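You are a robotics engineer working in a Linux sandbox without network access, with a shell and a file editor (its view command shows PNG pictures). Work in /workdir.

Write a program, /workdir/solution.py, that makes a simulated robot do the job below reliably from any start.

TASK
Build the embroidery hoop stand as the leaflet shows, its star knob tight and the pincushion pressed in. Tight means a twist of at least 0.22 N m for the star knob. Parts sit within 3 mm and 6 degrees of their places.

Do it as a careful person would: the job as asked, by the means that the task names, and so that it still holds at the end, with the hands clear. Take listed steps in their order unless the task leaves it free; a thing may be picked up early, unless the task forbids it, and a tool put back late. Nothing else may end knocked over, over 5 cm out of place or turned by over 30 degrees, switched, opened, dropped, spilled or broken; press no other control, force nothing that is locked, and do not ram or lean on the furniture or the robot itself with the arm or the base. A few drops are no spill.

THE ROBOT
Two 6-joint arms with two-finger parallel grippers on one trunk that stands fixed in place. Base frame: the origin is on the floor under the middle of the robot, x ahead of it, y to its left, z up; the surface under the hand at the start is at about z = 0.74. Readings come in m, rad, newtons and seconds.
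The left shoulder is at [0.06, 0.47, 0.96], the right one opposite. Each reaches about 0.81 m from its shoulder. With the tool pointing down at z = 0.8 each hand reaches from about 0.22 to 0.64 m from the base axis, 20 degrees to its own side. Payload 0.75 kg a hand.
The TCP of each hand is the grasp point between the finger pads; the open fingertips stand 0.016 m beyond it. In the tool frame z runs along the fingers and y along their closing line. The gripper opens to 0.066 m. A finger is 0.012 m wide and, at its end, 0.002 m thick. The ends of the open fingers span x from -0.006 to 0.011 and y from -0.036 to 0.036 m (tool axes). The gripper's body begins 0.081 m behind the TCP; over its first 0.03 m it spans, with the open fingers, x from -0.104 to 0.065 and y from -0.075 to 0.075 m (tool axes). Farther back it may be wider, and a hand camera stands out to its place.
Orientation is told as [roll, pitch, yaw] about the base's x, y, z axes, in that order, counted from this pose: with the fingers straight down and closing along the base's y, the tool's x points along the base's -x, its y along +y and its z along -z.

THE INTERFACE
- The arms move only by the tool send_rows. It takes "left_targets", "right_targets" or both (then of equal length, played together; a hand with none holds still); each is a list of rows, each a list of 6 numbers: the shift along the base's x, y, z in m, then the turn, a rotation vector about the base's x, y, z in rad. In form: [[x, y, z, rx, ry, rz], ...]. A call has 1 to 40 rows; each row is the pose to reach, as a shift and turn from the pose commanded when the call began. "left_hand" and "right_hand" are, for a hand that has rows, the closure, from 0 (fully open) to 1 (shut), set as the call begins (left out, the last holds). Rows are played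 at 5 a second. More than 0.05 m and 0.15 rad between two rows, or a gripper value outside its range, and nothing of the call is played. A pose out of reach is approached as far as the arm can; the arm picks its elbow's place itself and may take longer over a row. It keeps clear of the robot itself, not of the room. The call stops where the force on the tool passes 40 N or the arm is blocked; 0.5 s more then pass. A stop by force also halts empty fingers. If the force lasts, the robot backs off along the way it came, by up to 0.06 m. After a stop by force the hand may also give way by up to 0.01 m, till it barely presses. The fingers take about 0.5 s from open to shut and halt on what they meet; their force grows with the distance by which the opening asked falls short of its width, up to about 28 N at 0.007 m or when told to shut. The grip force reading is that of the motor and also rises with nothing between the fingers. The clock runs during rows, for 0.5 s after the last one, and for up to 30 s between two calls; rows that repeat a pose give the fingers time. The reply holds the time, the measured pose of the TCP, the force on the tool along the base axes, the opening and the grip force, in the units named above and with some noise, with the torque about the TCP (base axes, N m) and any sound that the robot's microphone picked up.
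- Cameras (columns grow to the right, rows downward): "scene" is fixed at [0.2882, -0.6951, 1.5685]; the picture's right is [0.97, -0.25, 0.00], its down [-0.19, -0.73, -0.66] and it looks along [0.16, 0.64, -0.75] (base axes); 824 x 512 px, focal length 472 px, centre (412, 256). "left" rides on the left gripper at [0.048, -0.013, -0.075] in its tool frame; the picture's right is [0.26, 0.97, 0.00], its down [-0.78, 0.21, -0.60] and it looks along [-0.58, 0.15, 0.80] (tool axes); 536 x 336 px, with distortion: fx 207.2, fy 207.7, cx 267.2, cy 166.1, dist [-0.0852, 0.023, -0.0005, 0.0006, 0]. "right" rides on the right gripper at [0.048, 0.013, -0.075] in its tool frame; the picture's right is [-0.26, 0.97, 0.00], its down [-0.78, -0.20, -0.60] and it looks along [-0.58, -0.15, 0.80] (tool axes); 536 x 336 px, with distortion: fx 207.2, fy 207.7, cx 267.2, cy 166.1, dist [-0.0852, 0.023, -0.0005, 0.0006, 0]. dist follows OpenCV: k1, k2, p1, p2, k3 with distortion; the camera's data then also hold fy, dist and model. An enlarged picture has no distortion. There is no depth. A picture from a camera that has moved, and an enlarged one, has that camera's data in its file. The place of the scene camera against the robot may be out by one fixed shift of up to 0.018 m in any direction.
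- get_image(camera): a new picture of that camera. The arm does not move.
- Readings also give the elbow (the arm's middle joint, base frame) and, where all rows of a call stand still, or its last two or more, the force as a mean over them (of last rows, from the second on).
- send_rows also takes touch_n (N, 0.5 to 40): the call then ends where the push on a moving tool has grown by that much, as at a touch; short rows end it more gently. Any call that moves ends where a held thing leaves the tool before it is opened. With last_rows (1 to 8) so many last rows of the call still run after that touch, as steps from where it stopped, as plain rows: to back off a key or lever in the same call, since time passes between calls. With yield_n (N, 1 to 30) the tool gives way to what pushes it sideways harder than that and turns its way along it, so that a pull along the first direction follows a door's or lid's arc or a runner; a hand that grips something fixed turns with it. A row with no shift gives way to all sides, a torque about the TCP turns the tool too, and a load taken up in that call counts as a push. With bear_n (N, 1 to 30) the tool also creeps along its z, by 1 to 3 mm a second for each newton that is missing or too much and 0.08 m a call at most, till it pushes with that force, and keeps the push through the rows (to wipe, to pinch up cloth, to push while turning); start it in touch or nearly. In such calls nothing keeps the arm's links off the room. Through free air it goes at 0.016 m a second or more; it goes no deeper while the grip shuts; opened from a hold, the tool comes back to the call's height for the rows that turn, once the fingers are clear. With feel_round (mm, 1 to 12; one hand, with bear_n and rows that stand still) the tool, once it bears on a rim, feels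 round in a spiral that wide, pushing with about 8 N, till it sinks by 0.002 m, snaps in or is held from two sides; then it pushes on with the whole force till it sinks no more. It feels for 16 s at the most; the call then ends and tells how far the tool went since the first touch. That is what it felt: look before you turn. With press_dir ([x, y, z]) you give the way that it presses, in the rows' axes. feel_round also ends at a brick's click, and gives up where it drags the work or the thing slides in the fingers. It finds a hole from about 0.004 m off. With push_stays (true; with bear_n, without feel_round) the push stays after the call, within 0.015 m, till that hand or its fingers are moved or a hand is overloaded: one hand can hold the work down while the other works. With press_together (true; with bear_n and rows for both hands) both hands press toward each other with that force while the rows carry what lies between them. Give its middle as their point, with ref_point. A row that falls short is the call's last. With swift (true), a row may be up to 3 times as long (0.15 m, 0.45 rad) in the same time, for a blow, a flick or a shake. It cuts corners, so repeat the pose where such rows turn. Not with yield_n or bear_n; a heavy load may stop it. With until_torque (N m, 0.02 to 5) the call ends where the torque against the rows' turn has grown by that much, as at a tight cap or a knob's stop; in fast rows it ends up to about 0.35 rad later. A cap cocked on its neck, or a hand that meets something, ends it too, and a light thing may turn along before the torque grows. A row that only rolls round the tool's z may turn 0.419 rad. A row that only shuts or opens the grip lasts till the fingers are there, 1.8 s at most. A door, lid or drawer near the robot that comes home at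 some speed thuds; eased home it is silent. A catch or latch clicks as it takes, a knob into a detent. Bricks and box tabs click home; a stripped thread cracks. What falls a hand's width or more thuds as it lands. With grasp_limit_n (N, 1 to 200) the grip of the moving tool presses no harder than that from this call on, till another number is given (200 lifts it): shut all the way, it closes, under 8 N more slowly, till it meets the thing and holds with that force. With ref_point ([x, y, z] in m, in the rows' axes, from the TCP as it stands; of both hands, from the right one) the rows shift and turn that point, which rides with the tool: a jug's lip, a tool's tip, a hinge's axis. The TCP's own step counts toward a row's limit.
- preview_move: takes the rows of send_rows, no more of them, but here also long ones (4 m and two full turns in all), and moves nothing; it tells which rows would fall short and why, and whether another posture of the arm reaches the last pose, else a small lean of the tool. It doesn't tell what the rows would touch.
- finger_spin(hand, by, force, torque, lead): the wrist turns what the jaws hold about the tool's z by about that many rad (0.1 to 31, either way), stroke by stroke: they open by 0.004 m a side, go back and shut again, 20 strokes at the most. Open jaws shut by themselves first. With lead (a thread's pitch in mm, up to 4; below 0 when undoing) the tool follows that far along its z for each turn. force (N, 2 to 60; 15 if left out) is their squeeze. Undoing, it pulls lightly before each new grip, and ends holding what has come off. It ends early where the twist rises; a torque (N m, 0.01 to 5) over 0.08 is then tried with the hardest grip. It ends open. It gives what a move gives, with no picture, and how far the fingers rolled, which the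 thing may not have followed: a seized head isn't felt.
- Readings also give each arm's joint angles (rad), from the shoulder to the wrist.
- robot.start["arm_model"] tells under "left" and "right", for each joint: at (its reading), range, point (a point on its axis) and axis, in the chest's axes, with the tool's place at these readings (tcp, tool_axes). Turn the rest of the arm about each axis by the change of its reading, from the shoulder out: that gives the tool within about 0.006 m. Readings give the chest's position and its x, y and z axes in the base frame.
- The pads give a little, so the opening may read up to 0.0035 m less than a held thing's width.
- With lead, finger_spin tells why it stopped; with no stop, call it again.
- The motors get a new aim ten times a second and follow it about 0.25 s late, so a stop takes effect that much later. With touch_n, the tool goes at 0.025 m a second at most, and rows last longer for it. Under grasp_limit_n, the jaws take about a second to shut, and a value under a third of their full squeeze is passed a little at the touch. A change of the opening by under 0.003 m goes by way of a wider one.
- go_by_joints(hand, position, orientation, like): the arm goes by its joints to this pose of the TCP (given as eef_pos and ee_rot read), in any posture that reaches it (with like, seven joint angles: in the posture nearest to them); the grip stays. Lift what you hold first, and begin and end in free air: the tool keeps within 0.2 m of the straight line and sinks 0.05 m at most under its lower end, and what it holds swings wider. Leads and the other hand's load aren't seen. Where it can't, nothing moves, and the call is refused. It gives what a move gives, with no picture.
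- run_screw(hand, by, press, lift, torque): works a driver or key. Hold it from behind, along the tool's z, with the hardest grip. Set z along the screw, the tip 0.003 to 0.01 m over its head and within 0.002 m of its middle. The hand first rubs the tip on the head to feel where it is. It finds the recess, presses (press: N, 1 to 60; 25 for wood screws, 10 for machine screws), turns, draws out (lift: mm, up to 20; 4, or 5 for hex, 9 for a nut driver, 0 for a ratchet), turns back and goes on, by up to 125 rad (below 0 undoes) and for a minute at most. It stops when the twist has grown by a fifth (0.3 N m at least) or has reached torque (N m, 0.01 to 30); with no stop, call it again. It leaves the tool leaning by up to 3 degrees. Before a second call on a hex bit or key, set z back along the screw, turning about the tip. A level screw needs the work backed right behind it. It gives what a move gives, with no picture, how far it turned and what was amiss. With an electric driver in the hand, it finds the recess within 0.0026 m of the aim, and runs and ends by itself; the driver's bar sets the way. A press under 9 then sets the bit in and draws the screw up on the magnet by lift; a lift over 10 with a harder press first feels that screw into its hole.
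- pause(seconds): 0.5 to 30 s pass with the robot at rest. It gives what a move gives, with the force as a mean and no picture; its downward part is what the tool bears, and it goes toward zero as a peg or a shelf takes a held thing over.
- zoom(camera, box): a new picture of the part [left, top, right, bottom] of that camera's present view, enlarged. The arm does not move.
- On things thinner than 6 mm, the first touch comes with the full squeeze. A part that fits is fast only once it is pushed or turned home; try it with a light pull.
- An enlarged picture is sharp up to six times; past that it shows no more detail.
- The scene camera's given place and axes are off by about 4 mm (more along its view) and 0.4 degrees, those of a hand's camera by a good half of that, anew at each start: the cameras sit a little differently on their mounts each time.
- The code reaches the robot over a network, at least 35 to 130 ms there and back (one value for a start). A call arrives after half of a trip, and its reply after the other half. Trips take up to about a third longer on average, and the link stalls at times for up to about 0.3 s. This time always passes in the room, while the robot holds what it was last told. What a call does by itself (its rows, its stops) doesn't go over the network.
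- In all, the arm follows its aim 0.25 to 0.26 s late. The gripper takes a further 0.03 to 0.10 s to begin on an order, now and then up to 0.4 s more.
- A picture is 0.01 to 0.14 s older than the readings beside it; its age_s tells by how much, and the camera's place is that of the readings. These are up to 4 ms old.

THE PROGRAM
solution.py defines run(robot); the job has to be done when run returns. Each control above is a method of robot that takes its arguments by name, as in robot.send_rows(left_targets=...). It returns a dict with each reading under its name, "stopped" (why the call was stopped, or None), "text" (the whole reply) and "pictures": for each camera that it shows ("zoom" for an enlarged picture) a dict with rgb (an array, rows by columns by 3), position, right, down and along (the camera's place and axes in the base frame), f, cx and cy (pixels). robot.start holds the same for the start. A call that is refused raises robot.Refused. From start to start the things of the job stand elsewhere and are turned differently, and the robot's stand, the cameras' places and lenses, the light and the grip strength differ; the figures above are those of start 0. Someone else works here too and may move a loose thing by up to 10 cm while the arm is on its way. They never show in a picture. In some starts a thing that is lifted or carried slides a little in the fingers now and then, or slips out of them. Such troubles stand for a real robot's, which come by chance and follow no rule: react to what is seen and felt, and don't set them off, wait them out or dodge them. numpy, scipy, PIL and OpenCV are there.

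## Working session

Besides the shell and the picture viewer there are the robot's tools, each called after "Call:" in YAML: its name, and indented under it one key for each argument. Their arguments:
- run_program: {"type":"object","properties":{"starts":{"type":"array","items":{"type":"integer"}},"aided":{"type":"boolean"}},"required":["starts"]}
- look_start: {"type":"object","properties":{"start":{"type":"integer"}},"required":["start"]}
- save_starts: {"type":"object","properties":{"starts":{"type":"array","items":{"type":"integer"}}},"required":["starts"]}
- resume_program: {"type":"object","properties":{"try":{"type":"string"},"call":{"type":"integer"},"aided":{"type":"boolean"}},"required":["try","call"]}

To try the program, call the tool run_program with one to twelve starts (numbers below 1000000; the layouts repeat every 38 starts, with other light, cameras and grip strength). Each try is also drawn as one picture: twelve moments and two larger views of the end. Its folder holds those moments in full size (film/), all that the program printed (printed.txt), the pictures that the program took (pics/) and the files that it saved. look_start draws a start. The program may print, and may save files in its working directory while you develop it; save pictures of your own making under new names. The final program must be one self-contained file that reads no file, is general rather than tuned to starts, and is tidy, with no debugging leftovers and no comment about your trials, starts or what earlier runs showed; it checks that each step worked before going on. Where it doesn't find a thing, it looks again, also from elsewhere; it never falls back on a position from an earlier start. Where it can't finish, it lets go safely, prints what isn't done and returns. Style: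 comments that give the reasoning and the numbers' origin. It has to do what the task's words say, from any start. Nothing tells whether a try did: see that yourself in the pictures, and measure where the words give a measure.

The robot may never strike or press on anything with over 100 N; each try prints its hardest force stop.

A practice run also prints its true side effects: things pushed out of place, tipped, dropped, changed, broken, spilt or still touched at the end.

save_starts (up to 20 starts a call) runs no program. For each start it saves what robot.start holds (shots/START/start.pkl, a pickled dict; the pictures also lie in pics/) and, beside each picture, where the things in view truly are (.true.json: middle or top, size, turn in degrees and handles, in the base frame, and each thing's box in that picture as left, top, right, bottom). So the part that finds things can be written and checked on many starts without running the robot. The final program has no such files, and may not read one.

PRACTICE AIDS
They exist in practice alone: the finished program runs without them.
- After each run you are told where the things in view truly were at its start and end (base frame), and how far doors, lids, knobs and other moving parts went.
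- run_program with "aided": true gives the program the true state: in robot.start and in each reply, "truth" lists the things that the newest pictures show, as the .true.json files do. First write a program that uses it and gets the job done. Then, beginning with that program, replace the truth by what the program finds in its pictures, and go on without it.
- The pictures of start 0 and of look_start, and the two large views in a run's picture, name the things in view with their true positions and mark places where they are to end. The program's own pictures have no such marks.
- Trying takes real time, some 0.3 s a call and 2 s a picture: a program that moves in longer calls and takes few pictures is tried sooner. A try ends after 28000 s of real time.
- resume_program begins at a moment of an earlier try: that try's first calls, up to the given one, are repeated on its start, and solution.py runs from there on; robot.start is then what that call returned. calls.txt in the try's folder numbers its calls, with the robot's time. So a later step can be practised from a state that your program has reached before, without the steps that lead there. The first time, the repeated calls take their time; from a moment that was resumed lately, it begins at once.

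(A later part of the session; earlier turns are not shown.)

Call:
run_program:
  starts: [1,3,11,12,0,5,6,13,2,17]
  aided: true

```text
start 1: the program ran to its end; ended at 1339 s after 634 calls; force stops 0; side effects: none; picture: runs/023_start1/film.png
truly, at the start (base frame, m): hoop stand base middle [0.492, -0.063, 0.785], turned -89.0 degrees; round column middle [0.656, -0.064, 0.758], turned 88.0 degrees; dark cross arm middle [0.413, 0.199, 0.763], turned -89.0 degrees; pale cross arm middle [0.31, 0.166, 0.747], turned 92.0 degrees; thick washer middle [0.398, -0.232, 0.759], turned 167.0 degrees; rose cotton spool middle [0.355, -0.122, 0.76], turned 16.0 degrees; lugged inner hoop middle [0.579, 0.269, 0.764], turned 114.0 degrees; dark outer hoop middle [0.615, -0.428, 0.759], turned 138.0 degrees; hoop leg middle [0.448, -0.246, 0.791], turned -93.0 degrees; hoop leg middle [0.445, -0.306, 0.791], turned -93.0 degrees; hoop leg middle [0.442, -0.366, 0.791], turned -93.0 degrees; hoop leg middle [0.439, -0.426, 0.791], turned -93.0 degrees; star knob middle [0.625, -0.229, 0.767], turned 145.0 degrees; pincushion middle [0.442, -0.525, 0.761], turned 172.0 degrees; hoop parts board middle [0.478, 0.201, 0.748], turned -89.0 degrees; leg parts board middle [0.503, -0.339, 0.755], turned -93.0 degrees
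truly, at the end (base frame, m): hoop stand base middle [0.392, -0.043, 0.785], turned -79.0 degrees; round column middle [0.384, -0.008, 0.782], turned 27.0 degrees; dark cross arm middle [0.385, -0.008, 0.807], turned 99.0 degrees; pale cross arm middle [0.385, -0.008, 0.807], turned 7.0 degrees; rose cotton spool middle [0.449, -0.115, 0.784], turned 58.0 degrees; lugged inner hoop middle [0.58, 0.272, 0.764], turned 114.0 degrees; dark outer hoop middle [0.615, -0.428, 0.759], turned 138.0 degrees; hoop leg middle [0.448, -0.246, 0.791], turned -93.0 degrees; hoop leg middle [0.445, -0.306, 0.791], turned -93.0 degrees; hoop leg middle [0.442, -0.366, 0.791], turned -93.0 degrees; hoop leg middle [0.439, -0.426, 0.791], turned -93.0 degrees; star knob middle [0.385, -0.008, 0.83], turned -55.0 degrees; pincushion middle [0.37, -0.13, 0.776], turned 20.0 degrees; leg parts board middle [0.503, -0.339, 0.755], turned -93.0 degrees; hoop parts board middle [0.479, 0.205, 0.748], turned -89.0 degrees

start 3: the program ran to its end; ended at 1267 s after 617 calls; force stops 0; side effects: none; picture: runs/023_start3/film.png
truly, at the start (base frame, m): hoop stand base middle [0.519, 0.008, 0.785], turned -90.0 degrees; round column middle [0.311, -0.234, 0.765], turned 16.0 degrees; dark cross arm middle [0.548, 0.237, 0.763], turned 179.0 degrees; pale cross arm middle [0.357, 0.248, 0.763], turned 141.0 degrees; thick washer middle [0.311, -0.372, 0.743], turned -157.0 degrees; rose cotton spool middle [0.53, -0.151, 0.776], turned 145.0 degrees; lugged inner hoop middle [0.555, 0.363, 0.764], turned 79.0 degrees; dark outer hoop middle [0.576, -0.348, 0.76], turned 126.0 degrees; hoop leg middle [0.423, -0.159, 0.791], turned -92.0 degrees; hoop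 leg middle [0.422, -0.219, 0.791], turned -92.0 degrees; hoop leg middle [0.42, -0.279, 0.791], turned -92.0 degrees; hoop leg middle [0.418, -0.339, 0.791], turned -92.0 degrees; star knob middle [0.388, -0.426, 0.751], turned -51.0 degrees; pincushion middle [0.638, 0.009, 0.761], turned -80.0 degrees; leg parts board middle [0.481, -0.25, 0.755], turned -92.0 degrees; hoop parts board middle [0.482, 0.304, 0.748], turned -89.0 degrees
truly, at the end (base frame, m): hoop stand base middle [0.417, 0.002, 0.785], turned -108.0 degrees; round column middle [0.428, 0.035, 0.782], turned 47.0 degrees; dark cross arm middle [0.428, 0.035, 0.807], turned 71.0 degrees; pale cross arm middle [0.428, 0.035, 0.807], turned -21.0 degrees; thick washer middle [0.427, 0.035, 0.816], turned 41.0 degrees; rose cotton spool middle [0.432, -0.089, 0.784], turned 171.0 degrees; lugged inner hoop middle [0.555, 0.363, 0.764], turned 79.0 degrees; dark outer hoop middle [0.576, -0.349, 0.76], turned 126.0 degrees; hoop leg middle [0.424, -0.161, 0.791], turned -92.0 degrees; hoop leg middle [0.422, -0.221, 0.791], turned -92.0 degrees; hoop leg middle [0.42, -0.28, 0.791], turned -92.0 degrees; hoop leg middle [0.419, -0.34, 0.791], turned -92.0 degrees; star knob middle [0.427, 0.035, 0.83], turned -17.0 degrees; pincushion middle [0.356, -0.065, 0.776], turned -94.0 degrees; hoop parts board middle [0.482, 0.304, 0.748], turned -89.0 degrees; leg parts board middle [0.481, -0.252, 0.755], turned -92.0 degrees

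start 11: the program ran to its end; ended at 1472 s after 699 calls; force stops 0; side effects: none; picture: runs/023_start11/film.png
truly, at the start (base frame, m): hoop stand base middle [0.602, 0.129, 0.785], turned -89.0 degrees; round column middle [0.48, -0.298, 0.758], turned -30.0 degrees; dark cross arm middle [0.59, 0.505, 0.763], turned -5.0 degrees; pale cross arm middle [0.41, 0.407, 0.763], turned 117.0 degrees; thick washer middle [0.45, 0.004, 0.743], turned -17.0 degrees; rose cotton spool middle [0.401, -0.103, 0.776], turned 114.0 degrees; lugged inner hoop middle [0.642, 0.346, 0.764], turned -179.0 degrees; dark outer hoop middle [0.648, -0.226, 0.761], turned 151.0 degrees; hoop leg middle [0.486, -0.059, 0.791], turned -90.0 degrees; hoop leg middle [0.486, -0.119, 0.791], turned -90.0 degrees; hoop leg middle [0.486, -0.179, 0.791], turned -90.0 degrees; hoop leg middle [0.486, -0.239, 0.791], turned -90.0 degrees; star knob middle [0.368, -0.182, 0.751], turned 175.0 degrees; pincushion middle [0.422, 0.224, 0.761], turned 101.0 degrees; hoop parts board middle [0.557, 0.405, 0.748], turned -88.0 degrees; leg parts board middle [0.546, -0.149, 0.755], turned -90.0 degrees
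truly, at the end (base frame, m): hoop stand base middle [0.45, 0.102, 0.785], turned -90.0 degrees; round column middle [0.451, 0.137, 0.782], turned -4.0 degrees; dark cross arm middle [0.45, 0.137, 0.807], turned -90.0 degrees; pale cross arm middle [0.45, 0.137, 0.807], turned -1.0 degrees; thick washer middle [0.45, 0.137, 0.816], turned 80.0 degrees; rose cotton spool middle [0.492, 0.019, 0.784], turned 166.0 degrees; lugged inner hoop middle [0.642, 0.346, 0.764], turned -179.0 degrees; dark outer hoop middle [0.648, -0.226, 0.761], turned 151.0 degrees; hoop leg middle [0.486, -0.059, 0.791], turned -90.0 degrees; hoop leg middle [0.486, -0.119, 0.791], turned -90.0 degrees; hoop leg middle [0.486, -0.179, 0.791], turned -90.0 degrees; hoop leg middle [0.486, -0.239, 0.791], turned -90.0 degrees; star knob middle [0.45, 0.137, 0.83], turned 173.0 degrees; pincushion middle [0.412, 0.02, 0.776], turned 123.0 degrees; hoop parts board middle [0.557, 0.405, 0.748], turned -88.0 degrees

start 12: the program did not end by itself; ended at 869 s after 442 calls; force stops 0; side effects: none; picture: runs/023_start12/film.png
truly, at the start (base frame, m): hoop stand base middle [0.487, 0.04, 0.785], turned 6.0 degrees; round column middle [0.311, -0.125, 0.774], turned 0.0 degrees; dark cross arm middle [0.352, 0.203, 0.763], turned -178.0 degrees; pale cross arm middle [0.329, 0.348, 0.763], turned -107.0 degrees; thick washer middle [0.42, -0.088, 0.743], turned 137.0 degrees; rose cotton spool middle [0.363, -0.422, 0.76], turned -122.0 degrees; lugged inner hoop middle [0.538, 0.375, 0.764], turned -15.0 degrees; dark outer hoop middle [0.5, -0.257, 0.763], turned -143.0 degrees; hoop leg middle [0.386, -0.157, 0.791], turned -93.0 degrees; hoop leg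 middle [0.383, -0.217, 0.791], turned -93.0 degrees; hoop leg middle [0.38, -0.277, 0.791], turned -93.0 degrees; hoop leg middle [0.377, -0.337, 0.791], turned -93.0 degrees; star knob middle [0.263, -0.331, 0.759], turned -92.0 degrees; pincushion middle [0.496, -0.253, 0.768], turned -93.0 degrees; leg parts board middle [0.441, -0.25, 0.755], turned -93.0 degrees; hoop parts board middle [0.469, 0.29, 0.748], turned -88.0 degrees
truly, at the end (base frame, m): hoop stand base middle [0.403, -0.007, 0.785], turned 5.0 degrees; round column middle [0.368, -0.011, 0.782], turned 6.0 degrees; dark cross arm middle [0.368, -0.01, 0.807], turned -178.0 degrees; pale cross arm middle [0.368, -0.01, 0.807], turned 91.0 degrees; thick washer middle [0.368, -0.01, 0.816], turned 63.0 degrees; rose cotton spool middle [0.481, 0.042, 0.784], turned 178.0 degrees; lugged inner hoop middle [0.538, 0.375, 0.764], turned -15.0 degrees; dark outer hoop middle [0.5, -0.257, 0.763], turned -143.0 degrees; hoop leg middle [0.386, -0.157, 0.791], turned -93.0 degrees; hoop leg middle [0.383, -0.217, 0.791], turned -93.0 degrees; hoop leg middle [0.38, -0.277, 0.791], turned -93.0 degrees; hoop leg middle [0.377, -0.337, 0.791], turned -93.0 degrees; star knob middle [0.368, -0.01, 0.83], turned 162.0 degrees; pincushion middle [0.488, -0.038, 0.776], turned -135.0 degrees; hoop parts board middle [0.469, 0.29, 0.748], turned -88.0 degrees; leg parts board middle [0.441, -0.25, 0.755], turned -93.0 degrees

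start 0: the program ran to its end; ended at 1315 s after 634 calls; force stops 0; side effects: none; picture: runs/023_start0/film.png
truly, at the start (base frame, m): hoop stand base middle [0.523, 0.029, 0.785], turned -89.0 degrees; round column middle [0.305, -0.334, 0.758], turned 100.0 degrees; dark cross arm middle [0.398, 0.104, 0.747], turned -90.0 degrees; pale cross arm middle [0.368, 0.402, 0.757], turned 95.0 degrees; thick washer middle [0.39, -0.07, 0.743], turned 20.0 degrees; rose cotton spool middle [0.375, -0.274, 0.776], turned -24.0 degrees; lugged inner hoop middle [0.59, 0.378, 0.764], turned 26.0 degrees; dark outer hoop middle [0.571, -0.314, 0.761], turned 117.0 degrees; hoop leg middle [0.419, -0.137, 0.791], turned -90.0 degrees; hoop leg middle [0.419, -0.197, 0.791], turned -90.0 degrees; hoop leg middle [0.419, -0.257, 0.791], turned -90.0 degrees; hoop leg middle [0.419, -0.317, 0.791], turned -90.0 degrees; star knob middle [0.317, -0.069, 0.751], turned -95.0 degrees; pincushion middle [0.398, -0.449, 0.761], turned -44.0 degrees; hoop parts board middle [0.528, 0.314, 0.748], turned -92.0 degrees; leg parts board middle [0.479, -0.227, 0.755], turned -90.0 degrees
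truly, at the end (base frame, m): hoop stand base middle [0.436, 0.048, 0.785], turned -59.0 degrees; round column middle [0.418, 0.078, 0.782], turned 4.0 degrees; dark cross arm middle [0.418, 0.078, 0.807], turned 119.0 degrees; pale cross arm middle [0.418, 0.079, 0.807], turned 28.0 degrees; thick washer middle [0.418, 0.078, 0.817], turned 68.0 degrees; rose cotton spool middle [0.514, -0.001, 0.784], turned 33.0 degrees; lugged inner hoop middle [0.418, 0.078, 0.892], turned 29.0 degrees; dark outer hoop middle [0.413, 0.075, 0.894], turned 120.0 degrees; hoop leg middle [0.389, 0.131, 0.849], turned 31.0 degrees; hoop leg middle [0.447, 0.026, 0.849], turned 28.0 degrees; hoop leg middle [0.365, 0.05, 0.849], turned -107.0 degrees; hoop leg middle [0.471, 0.107, 0.849], turned -155.0 degrees; star knob middle [0.418, 0.078, 0.83], turned 143.0 degrees; pincushion middle [0.445, -0.042, 0.776], turned -75.0 degrees; leg parts board middle [0.479, -0.227, 0.755], turned -90.0 degrees; hoop parts board middle [0.528, 0.314, 0.748], turned -92.0 degrees

start 5: the program ran to its end; ended at 1708 s after 820 calls; force stops 0; side effects: none; picture: runs/023_start5/film.png
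truly, at the start (base frame, m): hoop stand base middle [0.514, -0.017, 0.785], turned -97.0 degrees; round column middle [0.376, -0.349, 0.774], turned 35.0 degrees; dark cross arm middle [0.599, 0.194, 0.763], turned 179.0 degrees; pale cross arm middle [0.333, 0.274, 0.756], turned -88.0 degrees; thick washer middle [0.383, -0.471, 0.743], turned -151.0 degrees; rose cotton spool middle [0.37, -0.147, 0.76], turned -7.0 degrees; lugged inner hoop middle [0.612, 0.331, 0.762], turned 81.0 degrees; dark outer hoop middle [0.554, -0.299, 0.763], turned -140.0 degrees; hoop leg middle [0.435, -0.205, 0.791], turned -90.0 degrees; hoop leg middle [0.435, -0.265, 0.791], turned -90.0 degrees; hoop leg middle [0.435, -0.325, 0.791], turned -90.0 degrees; hoop leg middle [0.435, -0.385, 0.791], turned -90.0 degrees; star knob middle [0.318, -0.423, 0.751], turned 77.0 degrees; pincushion middle [0.55, -0.295, 0.768], turned -90.0 degrees; leg parts board middle [0.495, -0.295, 0.755], turned -90.0 degrees; hoop parts board middle [0.494, 0.253, 0.748], turned -88.0 degrees
truly, at the end (base frame, m): hoop stand base middle [0.386, -0.014, 0.785], turned -99.0 degrees; round column middle [0.392, 0.02, 0.782], turned 153.0 degrees; dark cross arm middle [0.392, 0.021, 0.807], turned 79.0 degrees; pale cross arm middle [0.392, 0.021, 0.807], turned 169.0 degrees; thick washer middle [0.392, 0.02, 0.816], turned 152.0 degrees; rose cotton spool middle [0.415, -0.101, 0.784], turned 114.0 degrees; lugged inner hoop middle [0.612, 0.331, 0.762], turned 81.0 degrees; dark outer hoop middle [0.554, -0.299, 0.763], turned -140.0 degrees; hoop leg middle [0.435, -0.205, 0.791], turned -90.0 degrees; hoop leg middle [0.435, -0.265, 0.791], turned -90.0 degrees; hoop leg middle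 [0.435, -0.325, 0.791], turned -90.0 degrees; hoop leg middle [0.435, -0.385, 0.791], turned -90.0 degrees; star knob middle [0.392, 0.021, 0.83], turned -159.0 degrees; pincushion middle [0.336, -0.089, 0.776], turned 21.0 degrees; hoop parts board middle [0.494, 0.253, 0.748], turned -88.0 degrees

start 6: the program ran to its end; ended at 1426 s after 684 calls; force stops 0; side effects: none; picture: runs/023_start6/film.png
truly, at the start (base frame, m): hoop stand base middle [0.505, 0.03, 0.785], turned -90.0 degrees; round column middle [0.337, 0.051, 0.758], turned -53.0 degrees; dark cross arm middle [0.452, 0.34, 0.763], turned -93.0 degrees; pale cross arm middle [0.35, 0.224, 0.763], turned -123.0 degrees; thick washer middle [0.344, -0.156, 0.752], turned 128.0 degrees; rose cotton spool middle [0.379, -0.414, 0.76], turned -65.0 degrees; lugged inner hoop middle [0.571, 0.291, 0.764], turned -97.0 degrees; dark outer hoop middle [0.562, -0.229, 0.763], turned -138.0 degrees; hoop leg middle [0.44, -0.139, 0.791], turned -88.0 degrees; hoop leg middle [0.443, -0.199, 0.791], turned -88.0 degrees; hoop leg middle [0.445, -0.259, 0.791], turned -88.0 degrees; hoop leg middle [0.447, -0.319, 0.791], turned -88.0 degrees; star knob middle [0.385, -0.261, 0.767], turned -88.0 degrees; pincushion middle [0.364, -0.031, 0.761], turned -126.0 degrees; hoop parts board middle [0.51, 0.299, 0.748], turned -97.0 degrees; leg parts board middle [0.504, -0.227, 0.755], turned -88.0 degrees
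truly, at the end (base frame, m): hoop stand base middle [0.465, 0.036, 0.785], turned -76.0 degrees; round column middle [0.455, 0.07, 0.782], turned -127.0 degrees; dark cross arm middle [0.456, 0.07, 0.807], turned -76.0 degrees; pale cross arm middle [0.456, 0.07, 0.807], turned -168.0 degrees; rose cotton spool middle [0.525, -0.033, 0.784], turned -81.0 degrees; lugged inner hoop middle [0.456, 0.071, 0.892], turned -77.0 degrees; dark outer hoop middle [0.45, 0.068, 0.894], turned 104.0 degrees; hoop leg middle [0.514, 0.083, 0.849], turned -3.0 degrees; hoop leg middle [0.441, 0.128, 0.849], turned 14.0 degrees; hoop leg middle [0.397, 0.057, 0.849], turned -138.0 degrees; hoop leg middle [0.47, 0.012, 0.849], turned -151.0 degrees; star knob middle [0.456, 0.07, 0.83], turned -101.0 degrees; pincushion middle [0.448, -0.053, 0.776], turned -49.0 degrees; hoop parts board middle [0.51, 0.299, 0.748], turned -97.0 degrees

start 13: the program ran to its end; ended at 1364 s after 685 calls; force stops 0; side effects: none; picture: runs/023_start13/film.png
truly, at the start (base frame, m): hoop stand base middle [0.521, 0.037, 0.785], turned -22.0 degrees; round column middle [0.379, -0.434, 0.758], turned 92.0 degrees; dark cross arm middle [0.432, 0.298, 0.763], turned -89.0 degrees; pale cross arm middle [0.369, 0.296, 0.763], turned -89.0 degrees; thick washer middle [0.357, -0.375, 0.751], turned 64.0 degrees; rose cotton spool middle [0.325, -0.325, 0.76], turned -137.0 degrees; lugged inner hoop middle [0.585, 0.31, 0.764], turned -93.0 degrees; dark outer hoop middle [0.554, -0.249, 0.763], turned -140.0 degrees; hoop leg middle [0.435, -0.155, 0.791], turned -90.0 degrees; hoop leg middle [0.435, -0.215, 0.791], turned -90.0 degrees; hoop leg middle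 [0.435, -0.275, 0.791], turned -90.0 degrees; hoop leg middle [0.435, -0.335, 0.791], turned -90.0 degrees; star knob middle [0.319, -0.092, 0.751], turned -109.0 degrees; pincushion middle [0.55, -0.245, 0.768], turned -90.0 degrees; hoop parts board middle [0.497, 0.299, 0.748], turned -89.0 degrees; leg parts board middle [0.495, -0.245, 0.755], turned -90.0 degrees
truly, at the end (base frame, m): hoop stand base middle [0.449, 0.011, 0.785], turned -33.0 degrees; round column middle [0.419, 0.029, 0.782], turned 71.0 degrees; dark cross arm middle [0.419, 0.03, 0.807], turned 144.0 degrees; pale cross arm middle [0.419, 0.03, 0.807], turned 55.0 degrees; rose cotton spool middle [0.54, 0.002, 0.784], turned -69.0 degrees; lugged inner hoop middle [0.585, 0.31, 0.764], turned -93.0 degrees; dark outer hoop middle [0.554, -0.249, 0.763], turned -140.0 degrees; hoop leg middle [0.435, -0.155, 0.791], turned -90.0 degrees; hoop leg middle [0.435, -0.215, 0.791], turned -90.0 degrees; hoop leg middle [0.435, -0.275, 0.791], turned -90.0 degrees; hoop leg middle [0.435, -0.335, 0.791], turned -90.0 degrees; star knob middle [0.419, 0.03, 0.83], turned 111.0 degrees; pincushion middle [0.497, -0.065, 0.776], turned 51.0 degrees; hoop parts board middle [0.497, 0.299, 0.748], turned -89.0 degrees; leg parts board middle [0.495, -0.245, 0.755], turned -90.0 degrees; gold hemmed napkin middle [0.645, -0.574, 0.742], its own corners [[0.588, -0.508, 0.741], [0.586, -0.514, 0.742], [0.591, -0.513, 0.743], [0.592, -0.511, 0.743]], 27% lying open

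start 2: the program ran to its end; ended at 1307 s after 618 calls; force stops 0; side effects: none; picture: runs/023_start2/film.png
truly, at the start (base frame, m): hoop stand base middle [0.568, -0.073, 0.785], turned -123.0 degrees; round column middle [0.368, 0.0, 0.758], turned 169.0 degrees; dark cross arm middle [0.482, 0.21, 0.763], turned -92.0 degrees; pale cross arm middle [0.413, 0.238, 0.763], turned 95.0 degrees; thick washer middle [0.406, -0.307, 0.759], turned 166.0 degrees; rose cotton spool middle [0.378, -0.462, 0.76], turned -83.0 degrees; lugged inner hoop middle [0.597, 0.177, 0.764], turned 86.0 degrees; dark outer hoop middle [0.605, -0.353, 0.763], turned -141.0 degrees; hoop leg middle [0.487, -0.258, 0.791], turned -90.0 degrees; hoop leg middle [0.486, -0.318, 0.791], turned -90.0 degrees; hoop leg middle [0.486, -0.378, 0.791], turned -90.0 degrees; hoop leg middle [0.485, -0.438, 0.791], turned -90.0 degrees; star knob middle [0.392, -0.086, 0.751], turned -6.0 degrees; pincushion middle [0.601, -0.349, 0.768], turned -90.0 degrees; hoop parts board middle [0.547, 0.208, 0.748], turned -92.0 degrees; leg parts board middle [0.546, -0.348, 0.755], turned -90.0 degrees
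truly, at the end (base frame, m): hoop stand base middle [0.408, -0.06, 0.785], turned -86.0 degrees; round column middle [0.405, -0.025, 0.782], turned -142.0 degrees; dark cross arm middle [0.406, -0.024, 0.807], turned -87.0 degrees; pale cross arm middle [0.406, -0.025, 0.807], turned -179.0 degrees; thick washer middle [0.406, -0.025, 0.816], turned -100.0 degrees; rose cotton spool middle [0.455, -0.138, 0.784], turned 12.0 degrees; lugged inner hoop middle [0.597, 0.177, 0.764], turned 86.0 degrees; dark outer hoop middle [0.605, -0.359, 0.763], turned -137.0 degrees; hoop leg middle [0.482, -0.271, 0.791], turned -87.0 degrees; hoop leg middle [0.485, -0.331, 0.791], turned -87.0 degrees; hoop leg middle [0.488, -0.391, 0.791], turned -87.0 degrees; hoop leg middle [0.491, -0.451, 0.791], turned -87.0 degrees; star knob middle [0.406, -0.025, 0.83], turned 92.0 degrees; pincushion middle [0.375, -0.144, 0.776], turned -80.0 degrees; leg parts board middle [0.546, -0.358, 0.755], turned -87.0 degrees; hoop parts board middle [0.547, 0.208, 0.748], turned -92.0 degrees

start 17: the program ran to its end; ended at 1111 s after 542 calls; force stops 0; side effects: none; picture: runs/023_start17/film.png
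truly, at the start (base frame, m): hoop stand base middle [0.473, 0.006, 0.785], turned -103.0 degrees; round column middle [0.249, -0.338, 0.758], turned -124.0 degrees; dark cross arm middle [0.414, 0.279, 0.763], turned -90.0 degrees; pale cross arm middle [0.336, 0.354, 0.763], turned 71.0 degrees; thick washer middle [0.325, -0.015, 0.743], turned -178.0 degrees; rose cotton spool middle [0.54, -0.237, 0.776], turned -30.0 degrees; lugged inner hoop middle [0.549, 0.32, 0.764], turned 92.0 degrees; dark outer hoop middle [0.482, -0.417, 0.761], turned -94.0 degrees; hoop leg middle [0.382, -0.188, 0.791], turned -95.0 degrees; hoop leg middle [0.377, -0.248, 0.791], turned -95.0 degrees; hoop leg middle [0.372, -0.307, 0.791], turned -95.0 degrees; hoop leg middle [0.366, -0.367, 0.791], turned -95.0 degrees; star knob middle [0.279, -0.191, 0.758], turned -82.0 degrees; pincushion middle [0.309, -0.094, 0.761], turned 25.0 degrees; hoop parts board middle [0.479, 0.278, 0.748], turned -90.0 degrees; leg parts board middle [0.434, -0.283, 0.755], turned -95.0 degrees
truly, at the end (base frame, m): hoop stand base middle [0.432, 0.007, 0.785], turned -90.0 degrees; round column middle [0.432, 0.042, 0.782], turned 129.0 degrees; dark cross arm middle [0.432, 0.041, 0.807], turned 88.0 degrees; pale cross arm middle [0.432, 0.042, 0.807], turned -2.0 degrees; rose cotton spool middle [0.474, -0.076, 0.784], turned 69.0 degrees; lugged inner hoop middle [0.431, 0.042, 0.892], turned 178.0 degrees; dark outer hoop middle [0.425, 0.042, 0.894], turned 90.0 degrees; hoop leg middle [0.43, -0.019, 0.849], turned 28.0 degrees; hoop leg middle [0.372, 0.044, 0.849], turned -138.0 degrees; hoop leg middle [0.492, 0.039, 0.849], turned -135.0 degrees; hoop leg middle [0.434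, 0.101, 0.849], turned -105.0 degrees; star knob middle [0.432, 0.042, 0.83], turned 47.0 degrees; pincushion middle [0.394, -0.075, 0.776], turned 159.0 degrees; leg parts board middle [0.434, -0.283, 0.755], turned -95.0 degrees; hoop parts board middle [0.479, 0.278, 0.748], turned -90.0 degrees
```

```bash
cd /workdir; ls runs | tail -12; wc -l dev/src/*.py
```

```text
022_start3
022_start7
023_start0
023_start1
023_start11
023_start12
023_start13
023_start17
023_start2
023_start3
023_start5
023_start6wc: 'dev/src/*.py': No such file or directory
```

```bash
cd /workdir; cat dev/src/k_job.py
```

```text
cat: dev/src/k_job.py: No such file or directory
```

```bash
cd /workdir; cat dev/src/j_work.py
```

```text
cat: dev/src/j_work.py: No such file or directory
```

```bash
cd /workdir; ls; wc -l src/*.py; cat src/k_job.py
```

```text
dev
pics
runs
shots
solution.py
src
start0
    95 src/a_geom.py
   202 src/b_shape.py
   111 src/c_parts.py
   265 src/d_vision.py
   339 src/e_hand.py
   159 src/f_cell.py
   175 src/g_evidence.py
   302 src/h_find.py
   289 src/i_plan.py
   370 src/j_work.py
   250 src/k_job.py
  2557 total
# ---------------------------------------------------------------- the job

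LEGS = ["first leg", "second leg", "third leg", "fourth leg"]
STEPS = ["spool", "pincushion", "pincushion pressed", "column", "dark arm", "pale arm", "washer", "knob",
         "knob tight", *LEGS, "inner hoop", "outer hoop"]  # in the leaflet's order
PATIENCE = 24  # moves and recoveries for one step; clearing the way for the base can take a dozen
PRESS = 20  # N; the pincushion's peg takes about 12
BEARING = 8  # N on the knob, so that its thread catches and the base's feet grip the table
PITCH = 1.25 * MM / (2 * np.pi)  # per rad, of the stud's M8 thread
TIGHT = 0.45  # N m: the 0.22 asked for, and the 0.2 at most that the wrist reads while turning freely


class LegTops(Seat):
    """The inner hoop's seat, which goes by how the four legs stand."""

    def __init__(self, base, legs):
        super().__init__(base, 0, [10])
        self.legs = legs

    @property
    def T(self):
        tops = np.array([carry(leg.T, EZ * 92 * MM) for leg in self.legs])
        spokes = (tops - tops.mean(0)) @ [1, 1j, 0]
        return upright(tops.mean(0) - EZ * 10 * MM, np.angle((spokes ** 4).sum()) / 4)


class Builder(Handler):
    """The steps of the leaflet."""

    def __init__(self, robot):
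        super().__init__(robot)
        self.done = {}  # the part of each step that has been seen to be done
        self.attempts = collections.Counter()
        self.base = self.berth = None

    @property
    def undone(self):
        return [step for step in STEPS if step not in self.done]

    def the(self, name):
        return self.all(name)[0]

    def seat(self, name):
        base, inner = self.base, self.the("inner hoop")
        return {
            "spool": Seat(base, (*PIN, 24), [30]),
            "pincushion": Seat(base, (*SOCKET, 14.7), [9.3], slack=5),
            "column": Seat(base, (*POST, 24), [67, 49]),
            "dark arm": Seat(base, (*POST, 60), [31, 13]),
            "pale arm": Seat(self.the("dark arm"), 0, [24, 14, 7], np.pi / 2),
            "washer": Seat(base, (*POST, 74), [17.2]),
            "knob": Seat(base, (*POST, 86.8), [4.4]),  # where its thread meets the stud's
            "knob tight": Seat(base, (*POST, 79.4)),
            "inner hoop": LegTops(base, self.all("leg")),
            # Its clamp goes to the base's long side by the pincushion.
            "outer hoop": Seat(inner, (0, 0, 3), [14], yaw_of(base.T) - yaw_of(inner.T), short=9),
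        }[name]

    def next_leg(self):
        """The free hole farthest from the hand that brings the legs, so that none stands in its way, and a leg for it."""
        placed = [self.done[step] for step in LEGS if step in self.done]
        legs = [leg for leg in self.all("leg") if leg not in placed]
        holes = [Seat(self.the(arm), (x, 0, 3), [TENONS["leg"]])
                 for arm in ("dark arm", "pale arm") for x in (LEG_CIRCLE, -LEG_CIRCLE)]
        holes = [hole for hole in holes if all(length(self.offset(leg, hole)[:3]) > 20 * MM for leg in placed)]
        board = self.holes[0][0]
        shoulder = min((hand.shoulder for hand in self.hands), key=lambda at: length(at - board.centre))
        hole = max(holes, key=lambda hole: length(hole.T[:3, 3] - shoulder))
        begun = [leg for leg in legs if leg.parent not in (None, board)]
        return min(begun or legs, key=lambda leg: self.plan(leg, hole).cost), hole

    def fit(self, step):
        """One move of a part towards its seat; the step is done if it is then seen to sit there."""
        part, seat = self.next_leg() if step in LEGS else (self.the(step), self.seat(step))
        self.attempts[step] += 1
        if not self.seated(part, seat):
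            self.carry_out(part, self.plan(part, seat, REGRIP_COST * self.attempts[step]))
        if self.seated(part, seat):
            if part.name != "leg":  # only the legs can lean
                level = upright(seat.T[:3, 3], yaw_of(part.T))
                part.attach(seat.parent, shifted(level, (part.centre - carry(level, part.shape.centre)) * [1, 1, 0]))
            part.attach(seat.parent)
            self.done[step] = part

    def seated(self, part, seat):
        """Pins, posts and rims centre a part to a millimetre once it is down, so height and turn are what count."""
        home = nearest_alike(part, seat.T, part.T)
        shift, turned = part.centre - carry(home, part.shape.centre), twist_between(home, part.T)[3:]
        return (part.parent not in self.hands and length(shift[:2]) < 4.5 * MM and -10 * MM < shift[2] < seat.slack
                and length(turned[:2]) * part.shape.high[0] < 2.5 * MM and abs(turned[2]) < 4.5 * DEG)

    def press_in(self, cushion):
        """Press the pincushion down, then pull by 7 mm: if it is fast, the base comes along."""
        move, seat = self.plan_hold(cushion), self.seat("pincushion")
        hand, force = move.hand, min(PRESS + 7 * self.attempts["pincushion pressed"], 34)  # the arm stops at 40 N
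        #D log('== press', force, move.cost, hand.name, 'tilt %.0f' % (tilt_of(move.grip.hold @ pose(DOWN)) / DEG), 'call', self.robot.calls, 't', self.robot.t)
        self.pinch(cushion, move)
        home, resting = hand.T, hand.q
        self.spot(hand, self.joint_points(cushion, seat, 0))
        hand.push(force)
        self.attempts["pincushion pressed"] += 1
        cushion.attach(hand, hand.T @ inverse(home) @ cushion.T)
        try:
            hand.line(shifted(home, 7 * MM * EZ), 3 * MM)
            #D log('     pulled', (hand.T - home)[:3, 3] / MM, hand.reply[hand.name + '_wrist_force'])
            gap = self.watch(cushion, seat, wide=True, play=spread(1.5, 1, 0.7, 2))[2]
        finally:
            #D log('     base', tilt_of(self.base.T) / DEG, (self.base.T[2, 3] - TABLE_Z) / MM)
            cushion.attach(self.base, seat.T)
            self.settle(self.base)
            hand.drive([hand.q, resting])
        self.let_go(hand, cushion)
        if gap < 2 * MM:
            self.done["pincushion pressed"] = cushion

    def stroke(self, hand):
        """Turn the knob as far as the wrist goes, and tell whether it withstood that."""
        for _ in range(5):
            stopped = hand.twist(min(STROKE - hand.q[5], 2.85), BEARING, until_torque=0.3)
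            #D log('     twist', stopped, 'q6 %.0f' % (hand.q[5] / MM), 'tq %.0f' % (hand.torque() * 100), 'F', hand.reply[hand.name + '_wrist_force'], (hand.T - self.the('knob').T)[:3, 3] / MM, 'w %.1f' % (hand.width / MM), 't', self.robot.t)
            if hand.width < SPINNING.width - 8 * MM:
                raise Trouble("the fingers have slid off the knob")
            # Friction can stop a stroke too, and the reading after a stop is no guide:
            # lean on the knob instead, with turns (rad) that are worth 0.6 to 1 N m.
            for lead in (0.03, 0.04, 0.05) if stopped or hand.torque() > 0.3 else ():
                hand.twist(lead, BEARING)
                #D log('       nip', 'q6 %.0f' % (hand.q[5] / MM), 'tq %.0f' % (hand.torque() * 100), hand.reply['stopped'])
                if hand.torque() > TIGHT:
                    return True
            if hand.q[5] > STROKE - 0.5:
                break
        return False

    def tighten(self, knob):
        """One stroke on the knob, of the eight that its thread takes. It is tight if the washer is what stops it."""
        move, seat = self.plan_spin(knob), self.seat("knob tight")
        hand = move.hand
        #D log('== tighten', move.cost, hand.name, 'height %.1f' % (self.offset(knob, seat)[2] / MM), 'call', self.robot.calls, 't', self.robot.t)
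        if move.cost == np.inf:
            self.berth = None
            return
        if self.arms_apart(hand, move.pick) < 0.08:  # the camera swings round with the wrist
            self.retire(self.other(hand))
        self.pinch(knob, move)
        gripped, wound = hand.T, hand.q[5]
        tight = self.stroke(hand)
        hand.drive([hand.q])
        turned = hand.q[5] - wound
        knob.attach(self.base, knob.T @ upright(-min(PITCH * turned, self.offset(knob, seat)[2]) * EZ, -turned))
        self.base.local = shifted(self.base.T, (hand.T - gripped)[:3, 3] * [1, 1, 0])  # it creeps with the fingers
        self.let_go(hand, knob)
        if tight:
            self.spot(hand, self.joint_points(knob, seat, 0))
            if self.check(hand, knob, seat, lying(3, 4))[2] < seat.slack:
                self.done["knob tight"] = knob
            knob.attach(self.base, upright((*seat.T[:2, 3], knob.T[2, 3]), yaw_of(knob.T)))

    def drag(self, goal):
        """Slide the base to the goal, by its post or by the highest part on that."""
        base = self.base
        handle = next((self.done[step] for step in ("pale arm", "dark arm", "column") if step in self.done), base)
        move = self.plan_hold(handle, goal @ inverse(base.T))
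        hand = move.hand
        #D log('== drag', move.cost, hand.name, 'tilt %.0f' % (tilt_of(move.grip.hold @ pose(DOWN)) / DEG), 'call', self.robot.calls, 't', self.robot.t)
        if move.cost == np.inf:  # then build on where it stands, as far as that goes
            self.berth = base.points
            return
        self.pinch(handle, move)
        held, lag = inverse(hand.T) @ base.T, np.zeros(3)
        self.subject = base
        for _ in range(4):  # its friction holds the soft arm back by a centimetre
            hand.line(shifted(goal @ inverse(held), lag), 6 * MM)
            base.local = hand.T @ held
            self.settle(base)
            short = (goal - base.T)[:3, 3]
            #D log('   dragged', twist_between(goal, base.T) / spread(1, 1), hand.reply[hand.name + '_wrist_force'])
            if length(short) < 4 * MM:
                break
            lag += 0.7 * short
        self.berth = carry(goal, base.shape.points)
        self.let_go(hand, base)
        self.glance(hand, handle)

    def fetch_base(self):
        """One move towards having the base within reach: take a part out of its way, or drag it there."""
        path, crowded = self.plan_slide(self.base, "knob tight" in self.undone)
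        if length(path[-1].points - self.base.points).max() < 4 * MM:
            self.berth = self.base.points
            return
        for part in [hand.held for hand in self.hands if hand.held] + crowded:
            # The leaflet shows these two in one picture, so they may go on at once.
            if part.name in ("spool", "pincushion") and self.plan(part, self.seat(part.name), np.inf).cost < 6:
                return self.fit(part.name)
            move = self.plan_aside(part, path)
            if move.cost < np.inf or overturned(part) or self.hemmed_in(part):
                return self.carry_out(part, move)
        self.drag(path[-1].T)

    def advance(self, step):
        if self.berth is None or length(self.base.points - self.berth).max() > 15 * MM:
            self.fetch_base()
        elif step == "pincushion pressed":
            self.press_in(self.the("pincushion"))
        elif step == "knob tight":
            self.tighten(self.the("knob"))
        else:
            self.fit(step)

    def build(self):
        """Work at the first step that is not done; one whose part has come off the stand is not done any more."""
        self.base = self.subject = self.the("base")
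        moves, trouble = collections.Counter(), None
        while self.undone:
            step = self.undone[0]
            moves[step] += 1
            if moves[step] > PATIENCE:
                raise Lost(f"the step '{step}' keeps failing")
            try:
                if trouble:
                    self.recover(trouble)
                else:
                    self.advance(step)
                trouble = None
            except Trouble as error:
                #D log('TROUBLE', error, 't', self.robot.t)
                trouble = trouble or error
            self.done = {step: part for step, part in self.done.items() if self.base in part.chain()}

    def stand_down(self):
        """Put down what is still held, and take the hands away."""
        for hand in self.hands:
            with contextlib.suppress(Trouble, Lost, self.robot.Refused):
                if hand.held and hand.holds():
                    self.carry_out(hand.held, self.plan_aside(hand.held, ()))
            with contextlib.suppress(Trouble, self.robot.Refused):
                hand.held = None
                hand.set_jaws(hand.width + 14 * MM)
                self.retire(hand)


def run(robot):
    builder = Builder(robot)
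    try:
        builder.take_stock()
        builder.build()
        print("The stand is built.")
    except (Trouble, Lost, robot.Refused) as error:
        print(f"Giving up, as {error}. Not done: {', '.join(builder.undone)}.")
    finally:
        builder.stand_down()
```

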